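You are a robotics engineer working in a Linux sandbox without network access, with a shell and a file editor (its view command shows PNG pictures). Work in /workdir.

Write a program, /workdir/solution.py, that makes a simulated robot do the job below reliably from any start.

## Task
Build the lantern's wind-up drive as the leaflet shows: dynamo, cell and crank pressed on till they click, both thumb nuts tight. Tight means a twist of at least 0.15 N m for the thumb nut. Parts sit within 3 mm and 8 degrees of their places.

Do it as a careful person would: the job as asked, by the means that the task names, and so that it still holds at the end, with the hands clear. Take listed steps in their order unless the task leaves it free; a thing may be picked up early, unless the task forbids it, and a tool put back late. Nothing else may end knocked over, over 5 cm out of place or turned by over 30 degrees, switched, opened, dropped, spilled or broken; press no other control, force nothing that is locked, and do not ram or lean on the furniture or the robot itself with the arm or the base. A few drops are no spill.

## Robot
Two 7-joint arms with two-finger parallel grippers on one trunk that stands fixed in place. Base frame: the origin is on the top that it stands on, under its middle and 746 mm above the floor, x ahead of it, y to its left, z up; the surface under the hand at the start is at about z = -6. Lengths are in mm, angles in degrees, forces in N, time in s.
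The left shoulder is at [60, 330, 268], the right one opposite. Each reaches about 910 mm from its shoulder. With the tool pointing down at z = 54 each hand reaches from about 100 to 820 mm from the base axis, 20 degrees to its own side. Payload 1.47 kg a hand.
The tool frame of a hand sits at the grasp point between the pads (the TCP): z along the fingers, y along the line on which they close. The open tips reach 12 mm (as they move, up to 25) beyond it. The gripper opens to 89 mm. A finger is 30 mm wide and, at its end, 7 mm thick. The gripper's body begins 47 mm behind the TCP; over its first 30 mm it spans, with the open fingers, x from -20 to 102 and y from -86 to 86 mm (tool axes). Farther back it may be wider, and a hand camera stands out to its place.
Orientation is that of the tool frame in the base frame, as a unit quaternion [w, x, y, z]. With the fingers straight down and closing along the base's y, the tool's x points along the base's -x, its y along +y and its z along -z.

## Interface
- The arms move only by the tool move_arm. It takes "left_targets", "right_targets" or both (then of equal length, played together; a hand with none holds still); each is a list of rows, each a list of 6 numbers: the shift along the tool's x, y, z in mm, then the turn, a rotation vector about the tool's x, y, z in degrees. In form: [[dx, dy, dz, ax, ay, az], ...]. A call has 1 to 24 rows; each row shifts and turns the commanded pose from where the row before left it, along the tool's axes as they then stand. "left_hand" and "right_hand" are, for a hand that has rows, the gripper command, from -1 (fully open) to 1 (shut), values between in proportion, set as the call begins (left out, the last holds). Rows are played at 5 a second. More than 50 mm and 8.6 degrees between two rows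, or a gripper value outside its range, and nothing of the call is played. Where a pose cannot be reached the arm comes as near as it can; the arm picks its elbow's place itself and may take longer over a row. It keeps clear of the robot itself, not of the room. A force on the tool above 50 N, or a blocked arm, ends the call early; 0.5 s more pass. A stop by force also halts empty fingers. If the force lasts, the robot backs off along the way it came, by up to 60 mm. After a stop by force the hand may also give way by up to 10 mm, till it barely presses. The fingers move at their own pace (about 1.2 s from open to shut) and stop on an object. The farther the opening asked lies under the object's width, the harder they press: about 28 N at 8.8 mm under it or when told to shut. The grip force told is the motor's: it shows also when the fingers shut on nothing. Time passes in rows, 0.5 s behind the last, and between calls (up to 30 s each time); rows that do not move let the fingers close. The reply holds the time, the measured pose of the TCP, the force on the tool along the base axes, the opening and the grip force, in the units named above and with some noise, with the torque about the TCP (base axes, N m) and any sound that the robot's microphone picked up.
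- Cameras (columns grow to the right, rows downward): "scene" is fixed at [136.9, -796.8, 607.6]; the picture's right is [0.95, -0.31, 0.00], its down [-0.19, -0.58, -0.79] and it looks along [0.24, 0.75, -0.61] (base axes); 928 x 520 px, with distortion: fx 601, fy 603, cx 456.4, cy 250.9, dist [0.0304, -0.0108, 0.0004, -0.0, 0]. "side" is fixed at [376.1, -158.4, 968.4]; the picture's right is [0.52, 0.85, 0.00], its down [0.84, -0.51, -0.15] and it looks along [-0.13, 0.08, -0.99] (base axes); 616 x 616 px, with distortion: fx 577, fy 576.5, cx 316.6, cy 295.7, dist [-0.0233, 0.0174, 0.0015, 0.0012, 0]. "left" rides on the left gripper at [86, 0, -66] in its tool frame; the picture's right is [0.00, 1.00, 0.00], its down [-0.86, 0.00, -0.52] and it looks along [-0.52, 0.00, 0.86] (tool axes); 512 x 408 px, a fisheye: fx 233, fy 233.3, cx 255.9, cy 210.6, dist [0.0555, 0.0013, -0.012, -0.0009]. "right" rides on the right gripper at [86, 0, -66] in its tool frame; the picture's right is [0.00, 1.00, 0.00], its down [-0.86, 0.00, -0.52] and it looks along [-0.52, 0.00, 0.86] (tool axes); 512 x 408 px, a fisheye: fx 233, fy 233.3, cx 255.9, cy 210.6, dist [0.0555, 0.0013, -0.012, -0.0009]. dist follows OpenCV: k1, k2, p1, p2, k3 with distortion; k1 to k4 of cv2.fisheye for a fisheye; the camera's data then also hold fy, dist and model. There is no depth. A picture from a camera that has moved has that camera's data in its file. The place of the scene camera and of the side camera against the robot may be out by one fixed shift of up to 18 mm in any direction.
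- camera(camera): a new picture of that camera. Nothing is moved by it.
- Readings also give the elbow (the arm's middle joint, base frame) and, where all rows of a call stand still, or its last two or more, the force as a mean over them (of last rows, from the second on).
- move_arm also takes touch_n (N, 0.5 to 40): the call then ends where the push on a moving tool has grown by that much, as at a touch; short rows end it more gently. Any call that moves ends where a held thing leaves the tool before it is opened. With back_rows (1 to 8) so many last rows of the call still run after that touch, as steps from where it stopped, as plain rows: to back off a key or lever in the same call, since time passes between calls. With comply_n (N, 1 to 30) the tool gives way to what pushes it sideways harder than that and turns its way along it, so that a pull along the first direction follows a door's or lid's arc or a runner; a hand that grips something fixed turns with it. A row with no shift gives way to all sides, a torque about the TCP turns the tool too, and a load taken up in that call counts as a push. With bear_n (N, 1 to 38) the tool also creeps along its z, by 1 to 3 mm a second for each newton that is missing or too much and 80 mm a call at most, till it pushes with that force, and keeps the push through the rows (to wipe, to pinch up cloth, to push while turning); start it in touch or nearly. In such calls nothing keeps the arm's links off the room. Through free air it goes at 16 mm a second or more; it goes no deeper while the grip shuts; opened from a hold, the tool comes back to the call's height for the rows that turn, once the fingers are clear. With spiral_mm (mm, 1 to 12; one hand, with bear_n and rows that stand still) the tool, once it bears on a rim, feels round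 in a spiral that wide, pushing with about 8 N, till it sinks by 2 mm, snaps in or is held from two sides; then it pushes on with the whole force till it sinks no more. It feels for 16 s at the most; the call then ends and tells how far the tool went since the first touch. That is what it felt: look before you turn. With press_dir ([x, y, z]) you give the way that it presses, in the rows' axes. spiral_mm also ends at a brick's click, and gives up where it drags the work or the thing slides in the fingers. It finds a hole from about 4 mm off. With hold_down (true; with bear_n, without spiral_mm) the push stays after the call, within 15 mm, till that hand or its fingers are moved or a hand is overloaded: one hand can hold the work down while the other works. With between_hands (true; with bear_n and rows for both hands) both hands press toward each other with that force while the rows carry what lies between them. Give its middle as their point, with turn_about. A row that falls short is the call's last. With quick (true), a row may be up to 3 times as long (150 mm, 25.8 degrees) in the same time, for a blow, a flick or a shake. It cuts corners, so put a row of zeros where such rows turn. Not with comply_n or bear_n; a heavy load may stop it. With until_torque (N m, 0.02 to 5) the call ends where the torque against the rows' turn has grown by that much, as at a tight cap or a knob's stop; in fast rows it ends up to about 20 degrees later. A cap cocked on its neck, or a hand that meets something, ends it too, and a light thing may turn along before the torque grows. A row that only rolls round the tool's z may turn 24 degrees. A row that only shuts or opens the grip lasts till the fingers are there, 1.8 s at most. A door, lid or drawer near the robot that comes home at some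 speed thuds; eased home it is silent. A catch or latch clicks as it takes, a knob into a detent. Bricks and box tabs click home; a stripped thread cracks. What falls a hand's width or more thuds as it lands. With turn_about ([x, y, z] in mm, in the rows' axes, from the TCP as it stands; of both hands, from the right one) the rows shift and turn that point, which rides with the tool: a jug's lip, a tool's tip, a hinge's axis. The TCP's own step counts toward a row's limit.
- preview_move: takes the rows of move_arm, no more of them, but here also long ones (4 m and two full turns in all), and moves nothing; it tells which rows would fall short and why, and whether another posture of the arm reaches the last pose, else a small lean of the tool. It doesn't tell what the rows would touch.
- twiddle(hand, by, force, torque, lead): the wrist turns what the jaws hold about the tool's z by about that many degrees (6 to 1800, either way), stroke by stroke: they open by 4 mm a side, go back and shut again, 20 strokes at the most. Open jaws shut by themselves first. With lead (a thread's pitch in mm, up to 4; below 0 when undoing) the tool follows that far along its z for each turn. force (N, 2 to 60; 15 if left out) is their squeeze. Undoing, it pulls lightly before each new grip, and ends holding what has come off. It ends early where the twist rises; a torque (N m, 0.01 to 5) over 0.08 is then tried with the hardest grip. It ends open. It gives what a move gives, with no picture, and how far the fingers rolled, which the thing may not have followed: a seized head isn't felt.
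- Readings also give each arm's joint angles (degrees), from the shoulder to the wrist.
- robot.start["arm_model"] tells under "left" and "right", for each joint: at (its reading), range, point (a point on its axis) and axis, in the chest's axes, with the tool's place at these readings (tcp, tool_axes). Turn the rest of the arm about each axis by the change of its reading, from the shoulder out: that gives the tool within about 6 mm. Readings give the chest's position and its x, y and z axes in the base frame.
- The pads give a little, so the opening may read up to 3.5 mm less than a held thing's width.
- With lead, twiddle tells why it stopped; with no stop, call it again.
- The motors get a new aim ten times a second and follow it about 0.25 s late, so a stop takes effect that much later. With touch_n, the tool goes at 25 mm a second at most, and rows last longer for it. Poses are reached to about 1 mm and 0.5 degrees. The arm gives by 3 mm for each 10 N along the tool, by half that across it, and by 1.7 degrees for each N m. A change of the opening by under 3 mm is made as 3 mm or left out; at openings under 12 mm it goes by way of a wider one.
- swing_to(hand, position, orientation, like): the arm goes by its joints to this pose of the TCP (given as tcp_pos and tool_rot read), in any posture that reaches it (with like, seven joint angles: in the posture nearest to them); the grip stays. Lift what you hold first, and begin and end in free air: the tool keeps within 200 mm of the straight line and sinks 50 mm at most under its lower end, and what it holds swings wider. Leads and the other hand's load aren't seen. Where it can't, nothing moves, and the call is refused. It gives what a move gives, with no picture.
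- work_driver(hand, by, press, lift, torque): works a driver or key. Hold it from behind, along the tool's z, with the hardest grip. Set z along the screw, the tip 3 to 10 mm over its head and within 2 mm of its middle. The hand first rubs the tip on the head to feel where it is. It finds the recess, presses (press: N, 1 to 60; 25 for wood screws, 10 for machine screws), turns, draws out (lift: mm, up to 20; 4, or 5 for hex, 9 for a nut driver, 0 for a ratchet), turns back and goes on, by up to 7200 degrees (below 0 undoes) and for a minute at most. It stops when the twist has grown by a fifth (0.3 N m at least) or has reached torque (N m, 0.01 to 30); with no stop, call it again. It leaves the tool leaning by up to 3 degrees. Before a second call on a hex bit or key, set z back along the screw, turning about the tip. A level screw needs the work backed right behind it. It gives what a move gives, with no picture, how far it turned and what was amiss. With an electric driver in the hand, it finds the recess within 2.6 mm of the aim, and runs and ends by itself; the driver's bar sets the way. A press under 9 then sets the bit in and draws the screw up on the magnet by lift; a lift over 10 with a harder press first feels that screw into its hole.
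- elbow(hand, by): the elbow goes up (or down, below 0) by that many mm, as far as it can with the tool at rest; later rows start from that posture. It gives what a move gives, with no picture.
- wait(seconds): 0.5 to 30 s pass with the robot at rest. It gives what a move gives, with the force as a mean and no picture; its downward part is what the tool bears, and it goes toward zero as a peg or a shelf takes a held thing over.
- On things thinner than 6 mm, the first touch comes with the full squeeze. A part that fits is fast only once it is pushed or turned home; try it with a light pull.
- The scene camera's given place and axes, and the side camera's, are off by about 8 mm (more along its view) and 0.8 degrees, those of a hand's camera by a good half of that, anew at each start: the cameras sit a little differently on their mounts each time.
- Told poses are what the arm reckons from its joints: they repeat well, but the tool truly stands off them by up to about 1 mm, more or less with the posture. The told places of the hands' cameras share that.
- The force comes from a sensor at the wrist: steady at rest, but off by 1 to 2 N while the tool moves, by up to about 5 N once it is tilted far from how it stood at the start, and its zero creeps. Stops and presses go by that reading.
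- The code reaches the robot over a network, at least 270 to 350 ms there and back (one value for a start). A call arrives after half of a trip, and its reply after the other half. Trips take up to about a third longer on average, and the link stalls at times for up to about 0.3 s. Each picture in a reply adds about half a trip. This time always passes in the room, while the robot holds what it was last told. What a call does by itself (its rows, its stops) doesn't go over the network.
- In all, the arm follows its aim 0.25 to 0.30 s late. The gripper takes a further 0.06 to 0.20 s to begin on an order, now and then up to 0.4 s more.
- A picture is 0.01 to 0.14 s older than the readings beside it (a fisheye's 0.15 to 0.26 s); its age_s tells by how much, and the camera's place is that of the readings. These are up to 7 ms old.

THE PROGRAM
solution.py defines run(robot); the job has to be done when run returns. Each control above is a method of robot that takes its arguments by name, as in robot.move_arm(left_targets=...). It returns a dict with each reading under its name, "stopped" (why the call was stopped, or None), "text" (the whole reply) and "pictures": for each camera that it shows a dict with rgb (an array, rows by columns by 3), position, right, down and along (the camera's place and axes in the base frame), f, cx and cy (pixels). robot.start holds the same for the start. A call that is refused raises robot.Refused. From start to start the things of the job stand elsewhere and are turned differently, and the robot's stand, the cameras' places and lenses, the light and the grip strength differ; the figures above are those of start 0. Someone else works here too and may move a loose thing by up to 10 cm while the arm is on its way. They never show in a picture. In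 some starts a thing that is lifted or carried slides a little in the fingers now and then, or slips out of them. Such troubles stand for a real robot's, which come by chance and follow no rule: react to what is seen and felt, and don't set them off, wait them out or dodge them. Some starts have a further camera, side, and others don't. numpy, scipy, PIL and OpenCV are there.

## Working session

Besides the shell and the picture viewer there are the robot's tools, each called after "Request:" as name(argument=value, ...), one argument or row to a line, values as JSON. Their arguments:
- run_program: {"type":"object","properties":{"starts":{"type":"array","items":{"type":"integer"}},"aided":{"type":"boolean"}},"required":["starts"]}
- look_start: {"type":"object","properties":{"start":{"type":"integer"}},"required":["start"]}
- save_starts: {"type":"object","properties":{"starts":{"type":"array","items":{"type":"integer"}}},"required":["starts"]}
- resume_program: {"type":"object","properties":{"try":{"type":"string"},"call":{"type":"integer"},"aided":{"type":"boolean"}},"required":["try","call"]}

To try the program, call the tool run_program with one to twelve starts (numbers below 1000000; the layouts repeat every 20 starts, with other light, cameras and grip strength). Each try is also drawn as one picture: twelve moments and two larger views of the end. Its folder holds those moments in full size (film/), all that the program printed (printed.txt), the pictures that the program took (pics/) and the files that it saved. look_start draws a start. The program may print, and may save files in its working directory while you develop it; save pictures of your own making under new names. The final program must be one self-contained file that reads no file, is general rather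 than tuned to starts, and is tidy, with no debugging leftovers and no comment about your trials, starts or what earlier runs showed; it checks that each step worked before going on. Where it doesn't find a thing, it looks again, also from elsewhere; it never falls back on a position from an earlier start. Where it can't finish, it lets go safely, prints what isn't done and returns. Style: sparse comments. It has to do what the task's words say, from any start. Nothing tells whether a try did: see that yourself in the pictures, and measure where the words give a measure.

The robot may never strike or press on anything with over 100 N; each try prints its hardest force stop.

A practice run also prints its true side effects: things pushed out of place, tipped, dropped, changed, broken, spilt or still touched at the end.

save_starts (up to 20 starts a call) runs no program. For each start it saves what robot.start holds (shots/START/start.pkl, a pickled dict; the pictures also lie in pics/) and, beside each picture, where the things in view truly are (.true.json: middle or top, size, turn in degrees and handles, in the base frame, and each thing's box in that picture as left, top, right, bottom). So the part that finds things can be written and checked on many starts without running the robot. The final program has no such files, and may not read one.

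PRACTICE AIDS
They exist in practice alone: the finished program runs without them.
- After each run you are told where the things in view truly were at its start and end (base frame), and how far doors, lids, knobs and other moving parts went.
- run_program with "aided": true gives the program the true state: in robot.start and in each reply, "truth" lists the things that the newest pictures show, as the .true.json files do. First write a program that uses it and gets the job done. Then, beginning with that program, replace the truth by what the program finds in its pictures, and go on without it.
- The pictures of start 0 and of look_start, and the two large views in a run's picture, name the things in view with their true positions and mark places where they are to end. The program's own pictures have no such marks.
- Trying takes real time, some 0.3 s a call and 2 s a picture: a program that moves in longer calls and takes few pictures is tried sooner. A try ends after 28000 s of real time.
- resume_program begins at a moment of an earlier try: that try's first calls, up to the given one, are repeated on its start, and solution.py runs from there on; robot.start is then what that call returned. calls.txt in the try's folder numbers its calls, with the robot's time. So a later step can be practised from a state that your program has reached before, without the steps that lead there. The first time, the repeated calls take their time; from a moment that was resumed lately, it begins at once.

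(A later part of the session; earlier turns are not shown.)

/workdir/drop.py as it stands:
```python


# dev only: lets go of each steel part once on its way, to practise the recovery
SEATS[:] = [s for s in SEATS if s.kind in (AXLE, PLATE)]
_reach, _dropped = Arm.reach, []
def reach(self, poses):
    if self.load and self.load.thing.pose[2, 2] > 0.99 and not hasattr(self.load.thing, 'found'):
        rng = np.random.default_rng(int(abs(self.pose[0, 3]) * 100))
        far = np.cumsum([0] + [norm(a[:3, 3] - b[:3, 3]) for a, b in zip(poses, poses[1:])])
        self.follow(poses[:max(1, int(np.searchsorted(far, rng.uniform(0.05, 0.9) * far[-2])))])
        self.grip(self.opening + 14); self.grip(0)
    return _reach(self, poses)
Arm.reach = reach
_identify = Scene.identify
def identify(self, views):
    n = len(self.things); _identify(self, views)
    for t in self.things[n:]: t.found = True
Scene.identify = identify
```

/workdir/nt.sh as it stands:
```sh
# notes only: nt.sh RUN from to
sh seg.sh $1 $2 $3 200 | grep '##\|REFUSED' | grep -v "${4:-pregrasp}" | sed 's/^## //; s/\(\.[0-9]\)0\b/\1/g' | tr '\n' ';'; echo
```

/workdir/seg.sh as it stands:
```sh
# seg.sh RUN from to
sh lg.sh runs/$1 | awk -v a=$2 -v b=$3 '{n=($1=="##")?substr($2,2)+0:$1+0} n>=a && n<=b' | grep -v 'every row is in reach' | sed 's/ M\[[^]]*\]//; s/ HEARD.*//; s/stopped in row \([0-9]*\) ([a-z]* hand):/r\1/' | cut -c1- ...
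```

Request:
run_program(
  starts=[100,101,102,103,104,105,106,107,108,109,110,111],
  aided=true,
)

```text
start 100: the program ran to its end; ended at 2000 s after 605 calls; force stops 0; side effects: none; picture: runs/013_start100/film.png
truly, at the start (base frame, mm): axle middle [239.0, 56.0, 40.0], turned -87.0 degrees; axle middle [241.0, 11.0, 40.0], turned -87.0 degrees; axle middle [244.0, -34.0, 40.0], turned -87.0 degrees; yellow gear middle [392.0, 126.0, 13.0], turned 164.0 degrees; blue gear middle [446.0, 26.0, 17.0], turned 113.0 degrees; white gear middle [215.0, -392.0, 26.0], turned -54.0 degrees; top plate middle [253.0, -184.0, 22.0], turned -87.0 degrees; dynamo middle [486.0, -87.0, 23.0], turned -31.0 degrees; storage cell middle [292.0, 125.0, 7.0], turned 121.0 degrees; thumb nut middle [282.0, -36.0, 13.0], turned -101.0 degrees; thumb nut middle [207.0, -330.0, 13.0], turned 15.0 degrees; lantern crank middle [474.0, -366.0, 16.0], turned -168.0 degrees; lantern drive frame middle [391.0, -150.0, 46.0], turned -87.0 degrees; project board middle [456.0, -146.0, 13.0], turned -87.0 degrees; leaflet middle [619.0, -137.0, 140.0], turned -87.0 degrees
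truly, at the end (base frame, mm): axle middle [392.0, -161.0, 46.0], turned -89.0 degrees; axle middle [390.0, -129.0, 46.0], turned -119.0 degrees; axle middle [236.0, -65.0, 10.0], turned -53.0 degrees; yellow gear middle [392.0, 126.0, 13.0], turned 164.0 degrees; blue gear middle [446.0, 26.0, 17.0], turned 113.0 degrees; white gear middle [215.0, -392.0, 26.0], turned -54.0 degrees; top plate middle [253.0, -184.0, 22.0], turned -87.0 degrees; dynamo middle [486.0, -87.0, 23.0], turned -31.0 degrees; storage cell middle [292.0, 125.0, 7.0], turned 121.0 degrees; thumb nut middle [282.0, -36.0, 13.0], turned -101.0 degrees; thumb nut middle [207.0, -330.0, 13.0], turned 15.0 degrees; lantern crank middle [474.0, -366.0, 16.0], turned -168.0 degrees
Trying again: the axle slipped out
Trying again: the axle slipped out
Trying again: the axle slipped out
Trying again: the axle is not where it was
Trying again: no way to take hold of the axle
Trying again: no way to take hold of the axle
Trying again: no way to take hold of the axle
Trying again: no way to take hold of the axle
Trying again: no way to take hold of the axle
Trying again: no way to take hold of the axle
Trying again: no way to take hold of the axle
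Trying again: no way to take hold of the axle
Trying again: no way to take hold of the axle
Trying again: no way to take hold of the axle
Trying again: no way to take hold of the axle
Trying again: no way to take hold of the axle
Trying again: no way to take hold of the axle
Trying again: no way to take hold of the axle
Trying again: no way to take hold of the axle
Trying again: no way to take hold of the axle
Stopped because no way to take hold of the axle. Not fitted: axle, top plate.
calls 605 cpu 1188 clock 1999.8

start 101: the program ran to its end; ended at 8198 s after 2258 calls; force stops 1, the hardest at 50 N; side effects: none; picture: runs/013_start101/film.png
truly, at the start (base frame, mm): axle middle [160.0, 158.0, 39.0], turned -86.0 degrees; axle middle [164.0, 113.0, 39.0], turned -86.0 degrees; axle middle [167.0, 68.0, 39.0], turned -86.0 degrees; yellow gear middle [283.0, 229.0, 12.0], turned -76.0 degrees; blue gear middle [341.0, 154.0, 16.0], turned 62.0 degrees; white gear middle [400.0, -274.0, 25.0], turned -158.0 degrees; top plate middle [179.0, -81.0, 21.0], turned -86.0 degrees; dynamo middle [163.0, 226.0, 13.0], turned 70.0 degrees; storage cell middle [124.0, 17.0, 15.0], turned -87.0 degrees; thumb nut middle [336.0, -279.0, 12.0], turned -8.0 degrees; thumb nut middle [492.0, -289.0, 12.0], turned 92.0 degrees; lantern crank middle [295.0, -193.0, 15.0], turned -126.0 degrees; leaflet middle [544.0, -28.0, 139.0], turned -86.0 degrees; lantern drive frame middle [316.0, -46.0, 45.0], turned -86.0 degrees; project board middle [381.0, -41.0, 12.0], turned -86.0 degrees
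truly, at the end (base frame, mm): axle middle [370.0, -212.0, 9.0], turned -47.0 degrees; axle middle [254.0, -269.0, 9.0], turned 8.0 degrees; axle middle [264.0, 123.0, 9.0], turned -177.0 degrees; yellow gear middle [283.0, 229.0, 12.0], turned -75.0 degrees; blue gear middle [341.0, 154.0, 16.0], turned 62.0 degrees; white gear middle [400.0, -274.0, 25.0], turned -158.0 degrees; top plate middle [179.0, -81.0, 21.0], turned -86.0 degrees; dynamo middle [163.0, 226.0, 13.0], turned 70.0 degrees; storage cell middle [124.0, 15.0, 15.0], turned -97.0 degrees; thumb nut middle [336.0, -279.0, 12.0], turned -8.0 degrees; thumb nut middle [492.0, -289.0, 12.0], turned 92.0 degrees; lantern crank middle [295.0, -193.0, 15.0], turned -126.0 degrees
Trying again: the axle slipped out
Trying again: the axle slipped out
Trying again: the axle slipped out
Trying again: the axle is not where it was
Trying again: the axle is not where it was
Trying again: the axle slipped out
Trying again: the axle does not come upright
Trying again: the fingers missed the axle
Trying again: the axle does not come upright
Trying again: the axle does not come upright
Trying again: the axle does not come upright
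Trying again: the axle does not come upright
Trying again: the axle does not come upright
Trying again: the axle does not come upright
Trying again: the axle does not come upright
Trying again: the axle does not come upright
Trying again: the axle does not come upright
Stopped because the fingers missed the axle. Not fitted: axle, axle, axle, top plate.
calls 2258 cpu 4819 clock 8197.6

start 102: the program ran to its end; ended at 1308 s after 456 calls; force stops 0; side effects: none; picture: runs/013_start102/film.png
truly, at the start (base frame, mm): axle middle [205.0, 247.0, 40.0], turned -96.0 degrees; axle middle [200.0, 202.0, 40.0], turned -96.0 degrees; axle middle [196.0, 158.0, 40.0], turned -96.0 degrees; yellow gear middle [278.0, 256.0, 17.0], turned 60.0 degrees; blue gear middle [441.0, 287.0, 13.0], turned -68.0 degrees; white gear middle [291.0, -182.0, 26.0], turned 165.0 degrees; top plate middle [181.0, 8.0, 22.0], turned -96.0 degrees; dynamo middle [209.0, 306.0, 18.0], turned 179.0 degrees; storage cell middle [403.0, -79.0, 16.0], turned 24.0 degrees; thumb nut middle [407.0, 7.0, 13.0], turned -79.0 degrees; thumb nut middle [399.0, -262.0, 10.0], turned 166.0 degrees; lantern crank middle [112.0, -35.0, 12.0], turned -157.0 degrees; leaflet middle [550.0, -4.0, 140.0], turned -96.0 degrees; lantern drive frame middle [323.0, 19.0, 45.0], turned -96.0 degrees; project board middle [387.0, 13.0, 13.0], turned -96.0 degrees
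truly, at the end (base frame, mm): axle middle [242.0, 129.0, 14.0], turned -18.0 degrees; axle middle [276.0, 102.0, 19.0], turned -125.0 degrees; axle middle [225.0, 133.0, 10.0], turned -150.0 degrees; yellow gear middle [278.0, 256.0, 17.0], turned 60.0 degrees; blue gear middle [441.0, 287.0, 13.0], turned -68.0 degrees; white gear middle [291.0, -182.0, 26.0], turned 165.0 degrees; top plate middle [181.0, 8.0, 22.0], turned -96.0 degrees; dynamo middle [209.0, 306.0, 18.0], turned 179.0 degrees; storage cell middle [405.0, -78.0, 16.0], turned 20.0 degrees; thumb nut middle [407.0, 7.0, 13.0], turned -79.0 degrees; thumb nut middle [399.0, -262.0, 10.0], turned 166.0 degrees; lantern crank middle [111.0, -35.0, 12.0], turned -157.0 degrees
Trying again: the axle slipped out
Trying again: the axle slipped out
Trying again: the axle slipped out
Trying again: the axle is not where it was
Trying again: no way to take hold of the axle
Trying again: no way to take hold of the axle
Trying again: no way to take hold of the axle
Trying again: the axle is not where it was
Trying again: no way to take hold of the axle
Trying again: no way to take hold of the axle
Trying again: no way to take hold of the axle
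Trying again: no way to take hold of the axle
Trying again: no way to take hold of the axle
Trying again: no way to take hold of the axle
Trying again: no way to take hold of the axle
Trying again: no way to take hold of the axle
Trying again: no way to take hold of the axle
Stopped because no way to take hold of the axle. Not fitted: axle, axle, axle, top plate.
calls 456 cpu 663 clock 1307.1

start 103: the program ran to its end; ended at 1504 s after 446 calls; force stops 0; side effects: none; picture: runs/013_start103/film.png
truly, at the start (base frame, mm): axle middle [233.0, 134.0, 32.0], turned -92.0 degrees; axle middle [231.0, 89.0, 32.0], turned -92.0 degrees; axle middle [229.0, 44.0, 32.0], turned -92.0 degrees; yellow gear middle [341.0, 153.0, 9.0], turned 132.0 degrees; blue gear middle [248.0, 198.0, 5.0], turned 180.0 degrees; white gear middle [491.0, -348.0, 18.0], turned -168.0 degrees; top plate middle [222.0, -106.0, 14.0], turned -92.0 degrees; dynamo middle [178.0, -80.0, 15.0], turned -154.0 degrees; storage cell middle [421.0, 195.0, -1.0], turned 29.0 degrees; thumb nut middle [220.0, -315.0, 5.0], turned 126.0 degrees; thumb nut middle [267.0, 28.0, 5.0], turned -9.0 degrees; lantern crank middle [328.0, -319.0, 8.0], turned 154.0 degrees; leaflet middle [592.0, -97.0, 132.0], turned -92.0 degrees; lantern drive frame middle [363.0, -87.0, 38.0], turned -92.0 degrees; project board middle [428.0, -90.0, 5.0], turned -92.0 degrees
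truly, at the end (base frame, mm): axle middle [304.0, 58.0, 2.0], turned -167.0 degrees; axle middle [231.0, 89.0, 32.0], turned -70.0 degrees; axle middle [270.0, -48.0, 2.0], turned 34.0 degrees; yellow gear middle [341.0, 153.0, 9.0], turned 132.0 degrees; blue gear middle [248.0, 198.0, 5.0], turned 180.0 degrees; white gear middle [491.0, -348.0, 18.0], turned -168.0 degrees; top plate middle [222.0, -106.0, 14.0], turned -92.0 degrees; dynamo middle [178.0, -80.0, 15.0], turned -154.0 degrees; storage cell middle [421.0, 195.0, -1.0], turned 29.0 degrees; thumb nut middle [220.0, -315.0, 5.0], turned 126.0 degrees; thumb nut middle [267.0, 28.0, 5.0], turned -9.0 degrees; lantern crank middle [328.0, -319.0, 8.0], turned 154.0 degrees
Trying again: the axle slipped out
Trying again: the axle slipped out
Trying again: the axle slipped out
Trying again: no way to take hold of the axle
Trying again: no way to take hold of the axle
Trying again: the axle is not where it was
Trying again: no way to take hold of the axle
Trying again: no way to take hold of the axle
Trying again: no way to take hold of the axle
Trying again: no way to take hold of the axle
Trying again: no way to take hold of the axle
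Trying again: no way to take hold of the axle
Trying again: no way to take hold of the axle
Trying again: no way to take hold of the axle
Trying again: no way to take hold of the axle
Trying again: no way to take hold of the axle
Trying again: no way to take hold of the axle
Stopped because no way to take hold of the axle. Not fitted: axle, axle, axle, top plate.
calls 446 cpu 941 clock 1503.1

start 104: the program ran to its end; ended at 2016 s after 821 calls; force stops 0; side effects: none; picture: runs/013_start104/film.png
truly, at the start (base frame, mm): axle middle [221.0, 181.0, 41.0], turned -86.0 degrees; axle middle [224.0, 136.0, 41.0], turned -86.0 degrees; axle middle [227.0, 91.0, 41.0], turned -86.0 degrees; yellow gear middle [449.0, 141.0, 17.0], turned -13.0 degrees; blue gear middle [237.0, 253.0, 8.0], turned 9.0 degrees; white gear middle [260.0, -232.0, 27.0], turned -28.0 degrees; top plate middle [238.0, -59.0, 22.0], turned -86.0 degrees; dynamo middle [153.0, 104.0, 19.0], turned 36.0 degrees; storage cell middle [178.0, 36.0, 17.0], turned 93.0 degrees; thumb nut middle [314.0, -310.0, 4.0], turned -122.0 degrees; thumb nut middle [464.0, -121.0, 13.0], turned 40.0 degrees; lantern crank middle [456.0, -296.0, 9.0], turned 18.0 degrees; leaflet middle [604.0, -8.0, 140.0], turned -86.0 degrees; lantern drive frame middle [376.0, -24.0, 46.0], turned -86.0 degrees; project board middle [441.0, -20.0, 13.0], turned -86.0 degrees
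truly, at the end (base frame, mm): axle middle [374.0, -1.0, 47.0], turned -36.0 degrees; axle middle [378.0, 56.0, 17.0], turned -83.0 degrees; axle middle [348.0, 14.0, 47.0], turned -85.0 degrees; yellow gear middle [449.0, 141.0, 17.0], turned -13.0 degrees; blue gear middle [237.0, 253.0, 8.0], turned 9.0 degrees; white gear middle [260.0, -232.0, 27.0], turned -28.0 degrees; top plate middle [238.0, -59.0, 22.0], turned -86.0 degrees; dynamo middle [153.0, 104.0, 19.0], turned 35.0 degrees; storage cell middle [178.0, 37.0, 17.0], turned 97.0 degrees; thumb nut middle [314.0, -310.0, 4.0], turned -122.0 degrees; thumb nut middle [464.0, -121.0, 13.0], turned 40.0 degrees; lantern crank middle [456.0, -296.0, 9.0], turned 18.0 degrees
Trying again: the axle slipped out
Trying again: the axle slipped out
Trying again: the axle slipped out
Trying again: the axle is not where it was
Trying again: the axle is not where it was
Trying again: the axle is not where it was
Trying again: no axle is to be seen
Trying again: the axle is not where it was
Trying again: no way to take hold of the axle
Trying again: the axle is not where it was
Trying again: the axle is not where it was
Trying again: the axle is not where it was
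Trying again: no way to take hold of the axle
Trying again: the axle is not where it was
Trying again: the axle is not where it was
Trying again: the axle is not where it was
Trying again: the axle is not where it was
Trying again: the axle is not where it was
Trying again: the axle is not where it was
Stopped because the axle has moved. Not fitted: axle, axle, top plate.
calls 821 cpu 739 clock 2015.5

start 105: the program ran to its end; ended at 1132 s after 473 calls; force stops 0; side effects: none; picture: runs/013_start105/film.png
truly, at the start (base frame, mm): axle middle [234.0, 104.0, 32.0], turned -93.0 degrees; axle middle [231.0, 59.0, 32.0], turned -93.0 degrees; axle middle [229.0, 14.0, 32.0], turned -93.0 degrees; yellow gear middle [364.0, 94.0, 9.0], turned 74.0 degrees; blue gear middle [236.0, 168.0, 5.0], turned -35.0 degrees; white gear middle [420.0, -278.0, 18.0], turned 13.0 degrees; top plate middle [220.0, -136.0, 14.0], turned -93.0 degrees; dynamo middle [191.0, 63.0, 15.0], turned -177.0 degrees; storage cell middle [360.0, 170.0, -1.0], turned 76.0 degrees; thumb nut middle [167.0, -110.0, 5.0], turned 49.0 degrees; thumb nut middle [254.0, -394.0, -4.0], turned -113.0 degrees; lantern crank middle [334.0, -268.0, 8.0], turned -80.0 degrees; leaflet middle [590.0, -131.0, 132.0], turned -93.0 degrees; project board middle [426.0, -122.0, 5.0], turned -93.0 degrees; lantern drive frame middle [362.0, -119.0, 38.0], turned -93.0 degrees
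truly, at the end (base frame, mm): axle middle [306.0, -17.0, 10.0], turned -75.0 degrees; axle middle [235.0, 35.0, 2.0], turned 83.0 degrees; axle middle [330.0, -58.0, 38.0], turned -93.0 degrees; yellow gear middle [364.0, 94.0, 9.0], turned 74.0 degrees; blue gear middle [236.0, 168.0, 5.0], turned -35.0 degrees; white gear middle [420.0, -278.0, 18.0], turned 13.0 degrees; top plate middle [220.0, -136.0, 14.0], turned -93.0 degrees; dynamo middle [191.0, 63.0, 15.0], turned -177.0 degrees; storage cell middle [360.0, 170.0, -1.0], turned 76.0 degrees; thumb nut middle [167.0, -110.0, 5.0], turned 49.0 degrees; thumb nut middle [254.0, -394.0, -4.0], turned -113.0 degrees; lantern crank middle [334.0, -268.0, 8.0], turned -80.0 degrees
Trying again: the axle slipped out
Trying again: the axle slipped out
Trying again: the axle slipped out
Trying again: the left arm fell short
Trying again: no way to take hold of the axle
Trying again: no way to take hold of the axle
Trying again: no way to take hold of the axle
Trying again: no way to take hold of the axle
Trying again: no way to take hold of the axle
Trying again: no way to take hold of the axle
Trying again: no way to take hold of the axle
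Trying again: the axle is not where it was
Trying again: no way to take hold of the axle
Trying again: no way to take hold of the axle
Trying again: the axle is not where it was
Trying again: the axle is not where it was
Trying again: the axle is not where it was
Stopped because the axle is not where it was. Not fitted: axle, axle, axle, top plate.
calls 473 cpu 547 clock 1131.4

start 106: the program ran to its end; ended at 1877 s after 562 calls; force stops 0; side effects: none; picture: runs/013_start106/film.png
truly, at the start (base frame, mm): axle middle [266.0, 167.0, 34.0], turned -89.0 degrees; axle middle [267.0, 122.0, 34.0], turned -89.0 degrees; axle middle [267.0, 77.0, 34.0], turned -89.0 degrees; yellow gear middle [388.0, 217.0, 10.0], turned -37.0 degrees; blue gear middle [492.0, 114.0, 10.0], turned 103.0 degrees; white gear middle [327.0, -333.0, 15.0], turned 172.0 degrees; top plate middle [269.0, -73.0, 15.0], turned -89.0 degrees; dynamo middle [504.0, 28.0, 17.0], turned -147.0 degrees; storage cell middle [312.0, -99.0, 10.0], turned 109.0 degrees; thumb nut middle [428.0, -216.0, 6.0], turned 156.0 degrees; thumb nut middle [272.0, -246.0, 6.0], turned 85.0 degrees; lantern crank middle [204.0, -215.0, 5.0], turned 155.0 degrees; leaflet middle [637.0, -45.0, 134.0], turned -89.0 degrees; lantern drive frame middle [408.0, -47.0, 39.0], turned -89.0 degrees; project board middle [473.0, -46.0, 6.0], turned -89.0 degrees
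truly, at the end (base frame, mm): axle middle [304.0, 139.0, 4.0], turned -155.0 degrees; axle middle [395.0, -12.0, 10.0], turned -104.0 degrees; axle middle [408.0, -24.0, 40.0], turned -85.0 degrees; yellow gear middle [388.0, 217.0, 10.0], turned -37.0 degrees; blue gear middle [492.0, 114.0, 10.0], turned 103.0 degrees; white gear middle [327.0, -334.0, 15.0], turned 172.0 degrees; top plate middle [269.0, -73.0, 15.0], turned -89.0 degrees; dynamo middle [504.0, 28.0, 17.0], turned -147.0 degrees; storage cell middle [311.0, -97.0, 10.0], turned 110.0 degrees; thumb nut middle [428.0, -216.0, 6.0], turned 156.0 degrees; thumb nut middle [272.0, -246.0, 6.0], turned 85.0 degrees; lantern crank middle [204.0, -215.0, 5.0], turned 155.0 degrees
Trying again: the axle slipped out
Trying again: the axle slipped out
Trying again: the axle slipped out
Trying again: the axle is not where it was
Trying again: no way to take hold of the axle
Trying again: the axle is not where it was
Trying again: no way to take hold of the axle
Trying again: no way to take hold of the axle
Trying again: no way to take hold of the axle
Trying again: no way to take hold of the axle
Trying again: no way to take hold of the axle
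Trying again: no way to take hold of the axle
Trying again: no way to take hold of the axle
Trying again: no way to take hold of the axle
Trying again: no way to take hold of the axle
Trying again: no way to take hold of the axle
Trying again: no way to take hold of the axle
Trying again: no way to take hold of the axle
Trying again: no way to take hold of the axle
Trying again: no way to take hold of the axle
Stopped because no way to take hold of the axle. Not fitted: axle, axle, top plate.
calls 562 cpu 1085 clock 1876.6

start 107: the program ran to its end; ended at 1935 s after 868 calls; force stops 0; side effects: none; picture: runs/013_start107/film.png
truly, at the start (base frame, mm): axle middle [245.0, 107.0, 35.0], turned -94.0 degrees; axle middle [241.0, 62.0, 35.0], turned -94.0 degrees; axle middle [238.0, 17.0, 35.0], turned -94.0 degrees; yellow gear middle [446.0, 99.0, 12.0], turned 174.0 degrees; blue gear middle [309.0, 97.0, 12.0], turned 179.0 degrees; white gear middle [302.0, -386.0, 19.0], turned 23.0 degrees; top plate middle [226.0, -132.0, 17.0], turned -94.0 degrees; dynamo middle [457.0, -84.0, 18.0], turned 110.0 degrees; storage cell middle [393.0, 158.0, 2.0], turned 39.0 degrees; thumb nut middle [290.0, -31.0, 8.0], turned 174.0 degrees; thumb nut middle [456.0, -157.0, 8.0], turned 90.0 degrees; lantern crank middle [197.0, -290.0, 11.0], turned -104.0 degrees; leaflet middle [595.0, -136.0, 135.0], turned -94.0 degrees; lantern drive frame middle [367.0, -118.0, 40.0], turned -94.0 degrees; project board middle [432.0, -124.0, 8.0], turned -94.0 degrees
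truly, at the end (base frame, mm): axle middle [354.0, -52.0, 17.0], turned -135.0 degrees; axle middle [367.0, -129.0, 41.0], turned -46.0 degrees; axle middle [369.0, -97.0, 41.0], turned -69.0 degrees; yellow gear middle [446.0, 99.0, 12.0], turned 174.0 degrees; blue gear middle [309.0, 97.0, 12.0], turned 179.0 degrees; white gear middle [302.0, -386.0, 18.0], turned 23.0 degrees; top plate middle [226.0, -132.0, 17.0], turned -94.0 degrees; dynamo middle [457.0, -84.0, 18.0], turned 110.0 degrees; storage cell middle [393.0, 158.0, 2.0], turned 40.0 degrees; thumb nut middle [290.0, -31.0, 8.0], turned 174.0 degrees; thumb nut middle [456.0, -156.0, 8.0], turned 90.0 degrees; lantern crank middle [197.0, -290.0, 11.0], turned -104.0 degrees
Trying again: the axle slipped out
Trying again: the axle slipped out
Trying again: the axle slipped out
Trying again: the axle is not where it was
Trying again: the axle is not where it was
Trying again: the axle is not where it was
Trying again: the axle is not where it was
Trying again: the axle is not where it was
Trying again: the axle is not where it was
Trying again: the axle is not where it was
Trying again: the axle is not where it was
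Trying again: no way to take hold of the axle
Trying again: the axle is not where it was
Trying again: the axle is not where it was
Trying again: the axle is not where it was
Trying again: the axle is not where it was
Trying again: the axle is not where it was
Trying again: the axle is not where it was
Trying again: no way to take hold of the axle
Trying again: the axle is not where it was
Stopped because the axle is not where it was. Not fitted: axle, top plate.
calls 868 cpu 792 clock 1934.5

start 108: the program ran to its end; ended at 1548 s after 446 calls; force stops 0; side effects: none; picture: runs/013_start108/film.png
truly, at the start (base frame, mm): axle middle [274.0, 240.0, 39.0], turned -94.0 degrees; axle middle [271.0, 195.0, 39.0], turned -94.0 degrees; axle middle [267.0, 150.0, 39.0], turned -94.0 degrees; yellow gear middle [475.0, 277.0, 14.0], turned -161.0 degrees; blue gear middle [486.0, -17.0, 15.0], turned 95.0 degrees; white gear middle [469.0, -209.0, 25.0], turned 57.0 degrees; top plate middle [257.0, 1.0, 20.0], turned -94.0 degrees; dynamo middle [415.0, 290.0, 17.0], turned -86.0 degrees; storage cell middle [317.0, 98.0, 15.0], turned 66.0 degrees; thumb nut middle [301.0, -37.0, 11.0], turned 16.0 degrees; thumb nut middle [219.0, 50.0, 11.0], turned -15.0 degrees; lantern crank middle [337.0, -148.0, 14.0], turned 37.0 degrees; leaflet middle [626.0, 0.0, 138.0], turned -94.0 degrees; project board middle [463.0, 11.0, 11.0], turned -94.0 degrees; lantern drive frame middle [398.0, 16.0, 44.0], turned -94.0 degrees
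truly, at the end (base frame, mm): axle middle [369.0, 169.0, 9.0], turned 76.0 degrees; axle middle [286.0, 138.0, 9.0], turned 177.0 degrees; axle middle [328.0, 138.0, 17.0], turned -39.0 degrees; yellow gear middle [475.0, 277.0, 14.0], turned -161.0 degrees; blue gear middle [486.0, -17.0, 15.0], turned 95.0 degrees; white gear middle [469.0, -209.0, 25.0], turned 57.0 degrees; top plate middle [257.0, 1.0, 20.0], turned -94.0 degrees; dynamo middle [415.0, 290.0, 16.0], turned -86.0 degrees; storage cell middle [320.0, 104.0, 15.0], turned 56.0 degrees; thumb nut middle [301.0, -37.0, 11.0], turned 16.0 degrees; thumb nut middle [219.0, 50.0, 11.0], turned -15.0 degrees; lantern crank middle [337.0, -148.0, 14.0], turned 37.0 degrees
Trying again: the axle slipped out
Trying again: the axle slipped out
Trying again: the axle slipped out
Trying again: no way to take hold of the axle
Trying again: no way to take hold of the axle
Trying again: no way to take hold of the axle
Trying again: no way to take hold of the axle
Trying again: no way to take hold of the axle
Trying again: no way to take hold of the axle
Trying again: no way to take hold of the axle
Trying again: no way to take hold of the axle
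Trying again: the axle is not where it was
Trying again: no way to take hold of the axle
Trying again: no way to take hold of the axle
Trying again: no way to take hold of the axle
Trying again: no way to take hold of the axle
Trying again: no way to take hold of the axle
Stopped because no way to take hold of the axle. Not fitted: axle, axle, axle, top plate.
calls 446 cpu 961 clock 1547.8

start 109: the program ran to its end; ended at 1184 s after 474 calls; force stops 0; side effects: none; picture: runs/013_start109/film.png
truly, at the start (base frame, mm): axle middle [205.0, 138.0, 35.0], turned -84.0 degrees; axle middle [210.0, 93.0, 35.0], turned -84.0 degrees; axle middle [215.0, 49.0, 35.0], turned -84.0 degrees; yellow gear middle [152.0, 94.0, 11.0], turned 2.0 degrees; blue gear middle [284.0, 199.0, 9.0], turned -116.0 degrees; white gear middle [253.0, -343.0, 19.0], turned 6.0 degrees; top plate middle [231.0, -100.0, 16.0], turned -84.0 degrees; dynamo middle [276.0, -2.0, 18.0], turned 126.0 degrees; storage cell middle [189.0, -106.0, 11.0], turned 69.0 degrees; thumb nut middle [472.0, -163.0, 7.0], turned 164.0 degrees; thumb nut middle [456.0, -337.0, -2.0], turned 53.0 degrees; lantern crank middle [393.0, -293.0, 10.0], turned -14.0 degrees; leaflet middle [595.0, -35.0, 134.0], turned -84.0 degrees; lantern drive frame middle [367.0, -60.0, 40.0], turned -84.0 degrees; project board middle [432.0, -53.0, 7.0], turned -84.0 degrees
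truly, at the end (base frame, mm): axle middle [290.0, 38.0, 9.0], turned 14.0 degrees; axle middle [232.0, 109.0, 5.0], turned -3.0 degrees; axle middle [265.0, 41.0, 5.0], turned 69.0 degrees; yellow gear middle [152.0, 94.0, 11.0], turned 2.0 degrees; blue gear middle [284.0, 199.0, 9.0], turned -116.0 degrees; white gear middle [253.0, -343.0, 19.0], turned 6.0 degrees; top plate middle [231.0, -100.0, 16.0], turned -84.0 degrees; dynamo middle [276.0, -2.0, 18.0], turned 126.0 degrees; storage cell middle [190.0, -104.0, 11.0], turned 59.0 degrees; thumb nut middle [472.0, -163.0, 7.0], turned 164.0 degrees; thumb nut middle [456.0, -337.0, -2.0], turned 53.0 degrees; lantern crank middle [393.0, -293.0, 10.0], turned -14.0 degrees
Trying again: the axle slipped out
Trying again: the axle slipped out
Trying again: the axle slipped out
Trying again: the axle is not where it was
Trying again: no way to take hold of the axle
Trying again: no way to take hold of the axle
Trying again: no way to take hold of the axle
Trying again: no way to take hold of the axle
Trying again: no way to take hold of the axle
Trying again: the axle is not where it was
Trying again: the axle is not where it was
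Trying again: no way to take hold of the axle
Trying again: no way to take hold of the axle
Trying again: the axle is not where it was
Trying again: no way to take hold of the axle
Trying again: the axle is not where it was
Trying again: no way to take hold of the axle
Stopped because the axle is not where it was. Not fitted: axle, axle, axle, top plate.
calls 474 cpu 571 clock 1183.8

start 110: the program ran to its end; ended at 2742 s after 969 calls; force stops 0; side effects: none; picture: runs/013_start110/film.png
truly, at the start (base frame, mm): axle middle [226.0, 296.0, 32.0], turned -84.0 degrees; axle middle [230.0, 252.0, 32.0], turned -84.0 degrees; axle middle [235.0, 207.0, 32.0], turned -84.0 degrees; yellow gear middle [351.0, 374.0, 5.0], turned -148.0 degrees; blue gear middle [481.0, 373.0, 7.0], turned -149.0 degrees; white gear middle [239.0, -114.0, 18.0], turned 169.0 degrees; top plate middle [249.0, 57.0, 14.0], turned -84.0 degrees; dynamo middle [271.0, 331.0, 15.0], turned -19.0 degrees; storage cell middle [189.0, 134.0, 8.0], turned 133.0 degrees; thumb nut middle [458.0, 212.0, 5.0], turned -140.0 degrees; thumb nut middle [372.0, -188.0, -4.0], turned -21.0 degrees; lantern crank middle [492.0, -144.0, 8.0], turned 46.0 degrees; lantern drive frame middle [386.0, 96.0, 37.0], turned -84.0 degrees; leaflet middle [614.0, 119.0, 132.0], turned -84.0 degrees; project board middle [451.0, 103.0, 5.0], turned -84.0 degrees
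truly, at the end (base frame, mm): axle middle [436.0, -13.0, 2.0], turned 80.0 degrees; axle middle [386.0, 90.0, 38.0], turned -95.0 degrees; axle middle [383.0, 122.0, 38.0], turned -51.0 degrees; yellow gear middle [351.0, 374.0, 4.0], turned -148.0 degrees; blue gear middle [482.0, 373.0, 7.0], turned -148.0 degrees; white gear middle [239.0, -115.0, 18.0], turned 169.0 degrees; top plate middle [250.0, 57.0, 14.0], turned -84.0 degrees; dynamo middle [272.0, 331.0, 15.0], turned -19.0 degrees; storage cell middle [189.0, 134.0, 8.0], turned 133.0 degrees; thumb nut middle [458.0, 212.0, 5.0], turned -140.0 degrees; thumb nut middle [372.0, -188.0, -4.0], turned -21.0 degrees; lantern crank middle [492.0, -144.0, 8.0], turned 46.0 degrees
Trying again: the axle slipped out
Trying again: the axle slipped out
Trying again: the axle slipped out
Trying again: the axle does not find its place
Trying again: the axle is not where it was
Trying again: the axle does not come upright
Trying again: the axle is not where it was
Trying again: the axle is not where it was
Trying again: the axle is not where it was
Trying again: no way to take hold of the axle
Trying again: no way to take hold of the axle
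Trying again: no way to take hold of the axle
Trying again: no way to take hold of the axle
Trying again: no way to take hold of the axle
Trying again: no way to take hold of the axle
Trying again: no way to take hold of the axle
Trying again: no way to take hold of the axle
Trying again: no way to take hold of the axle
Trying again: no way to take hold of the axle
Trying again: no way to take hold of the axle
Stopped because no way to take hold of the axle. Not fitted: axle, top plate.
calls 969 cpu 1364 clock 2741.2

start 111: the program ran to its end; ended at 1421 s after 517 calls; force stops 0; side effects: none; picture: runs/013_start111/film.png
truly, at the start (base frame, mm): axle middle [219.0, 219.0, 36.0], turned -90.0 degrees; axle middle [219.0, 174.0, 36.0], turned -90.0 degrees; axle middle [220.0, 129.0, 36.0], turned -90.0 degrees; yellow gear middle [349.0, 191.0, 13.0], turned -169.0 degrees; blue gear middle [340.0, 289.0, 8.0], turned 3.0 degrees; white gear middle [337.0, -210.0, 22.0], turned 38.0 degrees; top plate middle [221.0, -21.0, 18.0], turned -90.0 degrees; dynamo middle [264.0, 109.0, 19.0], turned 76.0 degrees; storage cell middle [445.0, -147.0, 12.0], turned 139.0 degrees; thumb nut middle [195.0, -150.0, 9.0], turned 78.0 degrees; thumb nut middle [219.0, -194.0, 9.0], turned 54.0 degrees; lantern crank middle [168.0, 67.0, 12.0], turned 66.0 degrees; leaflet middle [589.0, 7.0, 136.0], turned -90.0 degrees; lantern drive frame middle [360.0, 6.0, 41.0], turned -90.0 degrees; project board middle [425.0, 6.0, 9.0], turned -90.0 degrees
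truly, at the end (base frame, mm): axle middle [360.0, 28.0, 42.0], turned -36.0 degrees; axle middle [300.0, 75.0, 17.0], turned -158.0 degrees; axle middle [296.0, 20.0, 13.0], turned 92.0 degrees; yellow gear middle [349.0, 191.0, 13.0], turned -169.0 degrees; blue gear middle [340.0, 289.0, 8.0], turned 3.0 degrees; white gear middle [337.0, -210.0, 22.0], turned 38.0 degrees; top plate middle [221.0, -21.0, 18.0], turned -90.0 degrees; dynamo middle [264.0, 109.0, 19.0], turned 76.0 degrees; storage cell middle [443.0, -146.0, 12.0], turned 144.0 degrees; thumb nut middle [195.0, -150.0, 9.0], turned 78.0 degrees; thumb nut middle [219.0, -194.0, 9.0], turned 54.0 degrees; lantern crank middle [168.0, 67.0, 12.0], turned 65.0 degrees
Trying again: the axle slipped out
Trying again: the axle slipped out
Trying again: the axle slipped out
Trying again: no way to take hold of the axle
Trying again: no way to take hold of the axle
Trying again: no way to take hold of the axle
Trying again: no way to take hold of the axle
Trying again: no way to take hold of the axle
Trying again: no way to take hold of the axle
Trying again: no way to take hold of the axle
Trying again: no way to take hold of the axle
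Trying again: no way to take hold of the axle
Trying again: no way to take hold of the axle
Trying again: no way to take hold of the axle
Trying again: no way to take hold of the axle
Trying again: no way to take hold of the axle
Trying again: no way to take hold of the axle
Trying again: no way to take hold of the axle
Trying again: no way to take hold of the axle
Trying again: no way to take hold of the axle
Stopped because no way to take hold of the axle. Not fitted: axle, axle, top plate.
calls 517 cpu 693 clock 1420.2
```

```bash
cd /workdir
for r in 103 108; do echo == $r; sh nt.sh 013_start$r 80 260 'pregrasp\|frame\|False$' | cut -c1-1500; done; echo == 101;  sh nt.sh 013_start101 150 520 'pregrasp\|frame\|False$' | cut -c1-2200
```

```text
== 103
@86 inspect axle 0.55 [229.79,44.07,31.44] 0.18 [1.27,0.67,-0.6] -0.61;@90 plan axle right True [0.0,0.0,0.0] lean 0.0 0.0 left 0.0;@98 TROUBLE the axle slipped out;@117 identify axle 0.49 [[270.62,-47.34,1.89],90.0];@130 inspect axle 0.5 [230.87,88.34,32.2] 0.14 [0.54,-0.03,-0.14] -0.15;@135 plan axle left True [0.0,0.0,0.02] lean 0.0 0.0 left 0.0;@141 TROUBLE the axle slipped out;@160 identify axle 0.47 [[270.45,-47.08,7.28],91.76];@169 inspect axle 0.58 [233.25,134.08,31.76] 0.22 [1.11,0.75,-0.58] -0.59;@173 plan axle left True [0.0,0.1,0.0] lean 0.0 0.0 left 0.0;@181 TROUBLE the axle slipped out;@199 identify axle 0.51 [[304.58,58.78,2.19],90.0];@208 inspect axle 0.38 [270.13,-48.07,2.19] 90.0 [-0.5,-0.73,-0.0] -0.0;@208 TROUBLE no way to take hold of the axle;@229 inspect axle 0.72 [270.74,-46.93,1.89] 90.0 [0.61,1.14,0.0] 0.0;@229 TROUBLE no way to take hold of the axle;@244 inspect axle 0.01 [258.22,-60.46,9.11] 101.9 [-12.51,-13.53,7.22] 0.1;@244 TROUBLE the axle is not where it was;@260 identify axle 0.56 [[301.87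,58.25,1.89],90.0];
== 108
@80 level right True -1.63;@81 board 0.44 [0.23,1.21,0.0] 0.18;@81 identify yellow gear 0.84 [[475.71,277.22,15.25],19.65];@81 identify blue gear 0.92 [[486.12,-17.47,16.58],2.2];@81 identify white gear 0.9 [[468.59,-208.92,24.89],1.67];@81 identify cell 0.71 [[317.97,97.21,14.05],90.07];@81 identify thumb nut 0.62 [[220.57,50.17,10.84],1.52];@81 identify thumb nut 0.58 [[302.0,-36.22,10.98],3.31];@81 identify dynamo 0.39 [[415.32,290.91,16.98],24.29];@81 identify crank 0.52 [[337.58,-148.55,13.25],88.01];@95 inspect axle 0.58 [266.74,150.4,38.84] 0.39 [-1.48,0.61,0.2] 0.18;@100 plan axle left True [0.0,0.0,0.0] lean 0.0 0.0 left 0.0;@108 TROUBLE the axle slipped out;@125 identify axle 0.56 [[326.78,137.74,8.51],90.0];@135 inspect axle 0.56 [270.96,194.81,37.73] 0.68 [-0.26,0.12,-0.91] -0.94;@139 plan axle left True [0.0,0.59,0.0] lean 0.0 0.0 left 0.0;@147 TROUBLE the axle slipped out;@165 identify axle 0.46 [[286.35,139.51,8.49],90.0];@176 inspect axle 0.52 [273.87,240.21,37.83] 0.13 [-0.36,0.63,-0.81] -0.82;@180 plan axle left True [2.0,0.01,0.15] lean 10.0 10.0 left 0.0;@188 TROUBLE the axle slipped out;@205 identify axle 0.6 [[370.56,167.45,8.49],90.0];@215 inspect axle 0.38 [325.32,138.52,8.49] 90.0 [-1.46,0.78,-0.02] 0.0;@215 TROUBLE no way to take hold of the axle;@230 inspect axle 0.37 [326.51,138.91,8.49] 90.0 [1.19,0.39,-0.0] -0.0;@230 TROUBLE no way to take hold of the axle;@245 inspect axle 0.41 [325.23,137.93,8.49] 90.0 [-1.28,-0.98,0.0] -0.0;@245 TROUBLE no way
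== 101
@162 identify axle 0.52 [[231.64,19.47,9.29],90.0];@172 inspect axle 0.52 [160.76,158.87,39.18] 0.41 [-0.12,-0.01,-0.26] -0.28;@178 plan axle left True [2.0,1.02,0.19] lean 10.0 10.0 left 0.0;@186 TROUBLE the axle slipped out;@204 identify axle 0.33 [[231.73,17.54,11.7],91.02];@213 inspect axle 0.3 [238.93,-5.42,13.97] 81.81 [0.47,-1.65,0.06] -0.0;@213 TROUBLE the axle is not where it was;@228 identify axle 0.62 [[239.24,-4.11,16.11],101.12];@237 inspect axle 0.38 [238.39,-5.52,13.97] 81.81 [-0.85,-1.41,-2.14] -0.0;@242 plan axle left False [9.07,2.28,2.8] lean 23.14 28.37 left 90.0;@262 inspect axle 0.49 [263.88,123.75,9.29] 90.0 [0.09,0.98,-3.51] 0.0;@266 plan axle left False [7.0,0.43,2.76] lean 0.0 0.0 left 90.0;@285 inspect axle 0.21 [231.03,19.68,9.29] 90.0 [-0.61,0.2,-0.0] 0.0;@285 TROUBLE the axle is not where it was;@301 identify axle 0.68 [[217.23,111.27,9.29],90.0];@311 inspect axle 0.4 [230.99,19.93,9.29] 90.0 [-0.73,2.4,-2.41] 0.0;@315 plan axle left False [7.0,2.06,3.65] lean 0.0 0.0 left 90.0;@336 inspect axle 0.52 [256.74,-264.6,9.29] 90.0 [2.62,0.85,-0.29] 0.0;@341 plan axle left False [7.0,0.0,3.17] lean 0.0 0.0 left 90.0;@360 inspect axle 0.52 [254.16,-264.18,9.29] 90.0 [-0.24,0.8,-0.1] 0.0;@365 plan axle left False [7.0,0.83,3.51] lean 0.0 0.0 left 90.0;@384 inspect axle 0.57 [252.38,-263.43,9.29] 90.0 [-1.73,1.24,-0.0] 0.0;@388 plan axle left False [7.0,0.34,2.95] lean 0.0 0.0 left 90.0;@408 inspect axle 0.48 [253.53,-265.45,9.29] 90.0 [-0.04,-0.45,-0.16] -0.0;@412 plan axle left False [7.0,1.46,3.47] lean 0.0 0.0 left 90.0;@418 TROUBLE the axle slipped out;@441 identify axle 0.54 [[253.36,-267.24,9.49],90.0];@453 inspect axle 0.56 [263.45,122.51,9.29] 90.0 [-0.34,-1.4,-0.71] -0.0;@459 plan axle left False [7.0,5.61,4.25] lean 0.0 0.0 left 90.0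;@477 inspect axle 0.66 [265.57,126.68,9.29] 90.0 [1.92,1.9,-26.89] 0.0;@482 plan axle left False [7.0,0.45,4.25] lean 0.0 0.0 left 90.0;@501 inspect axle 0.44 [262.41,122.5,9.29] 90.0 [-1.46,-2.1,-0.46] 0.0;@506 plan axle left False [7.0,3.82,4.25] lean 0.0 0.0 left 90.0;
```

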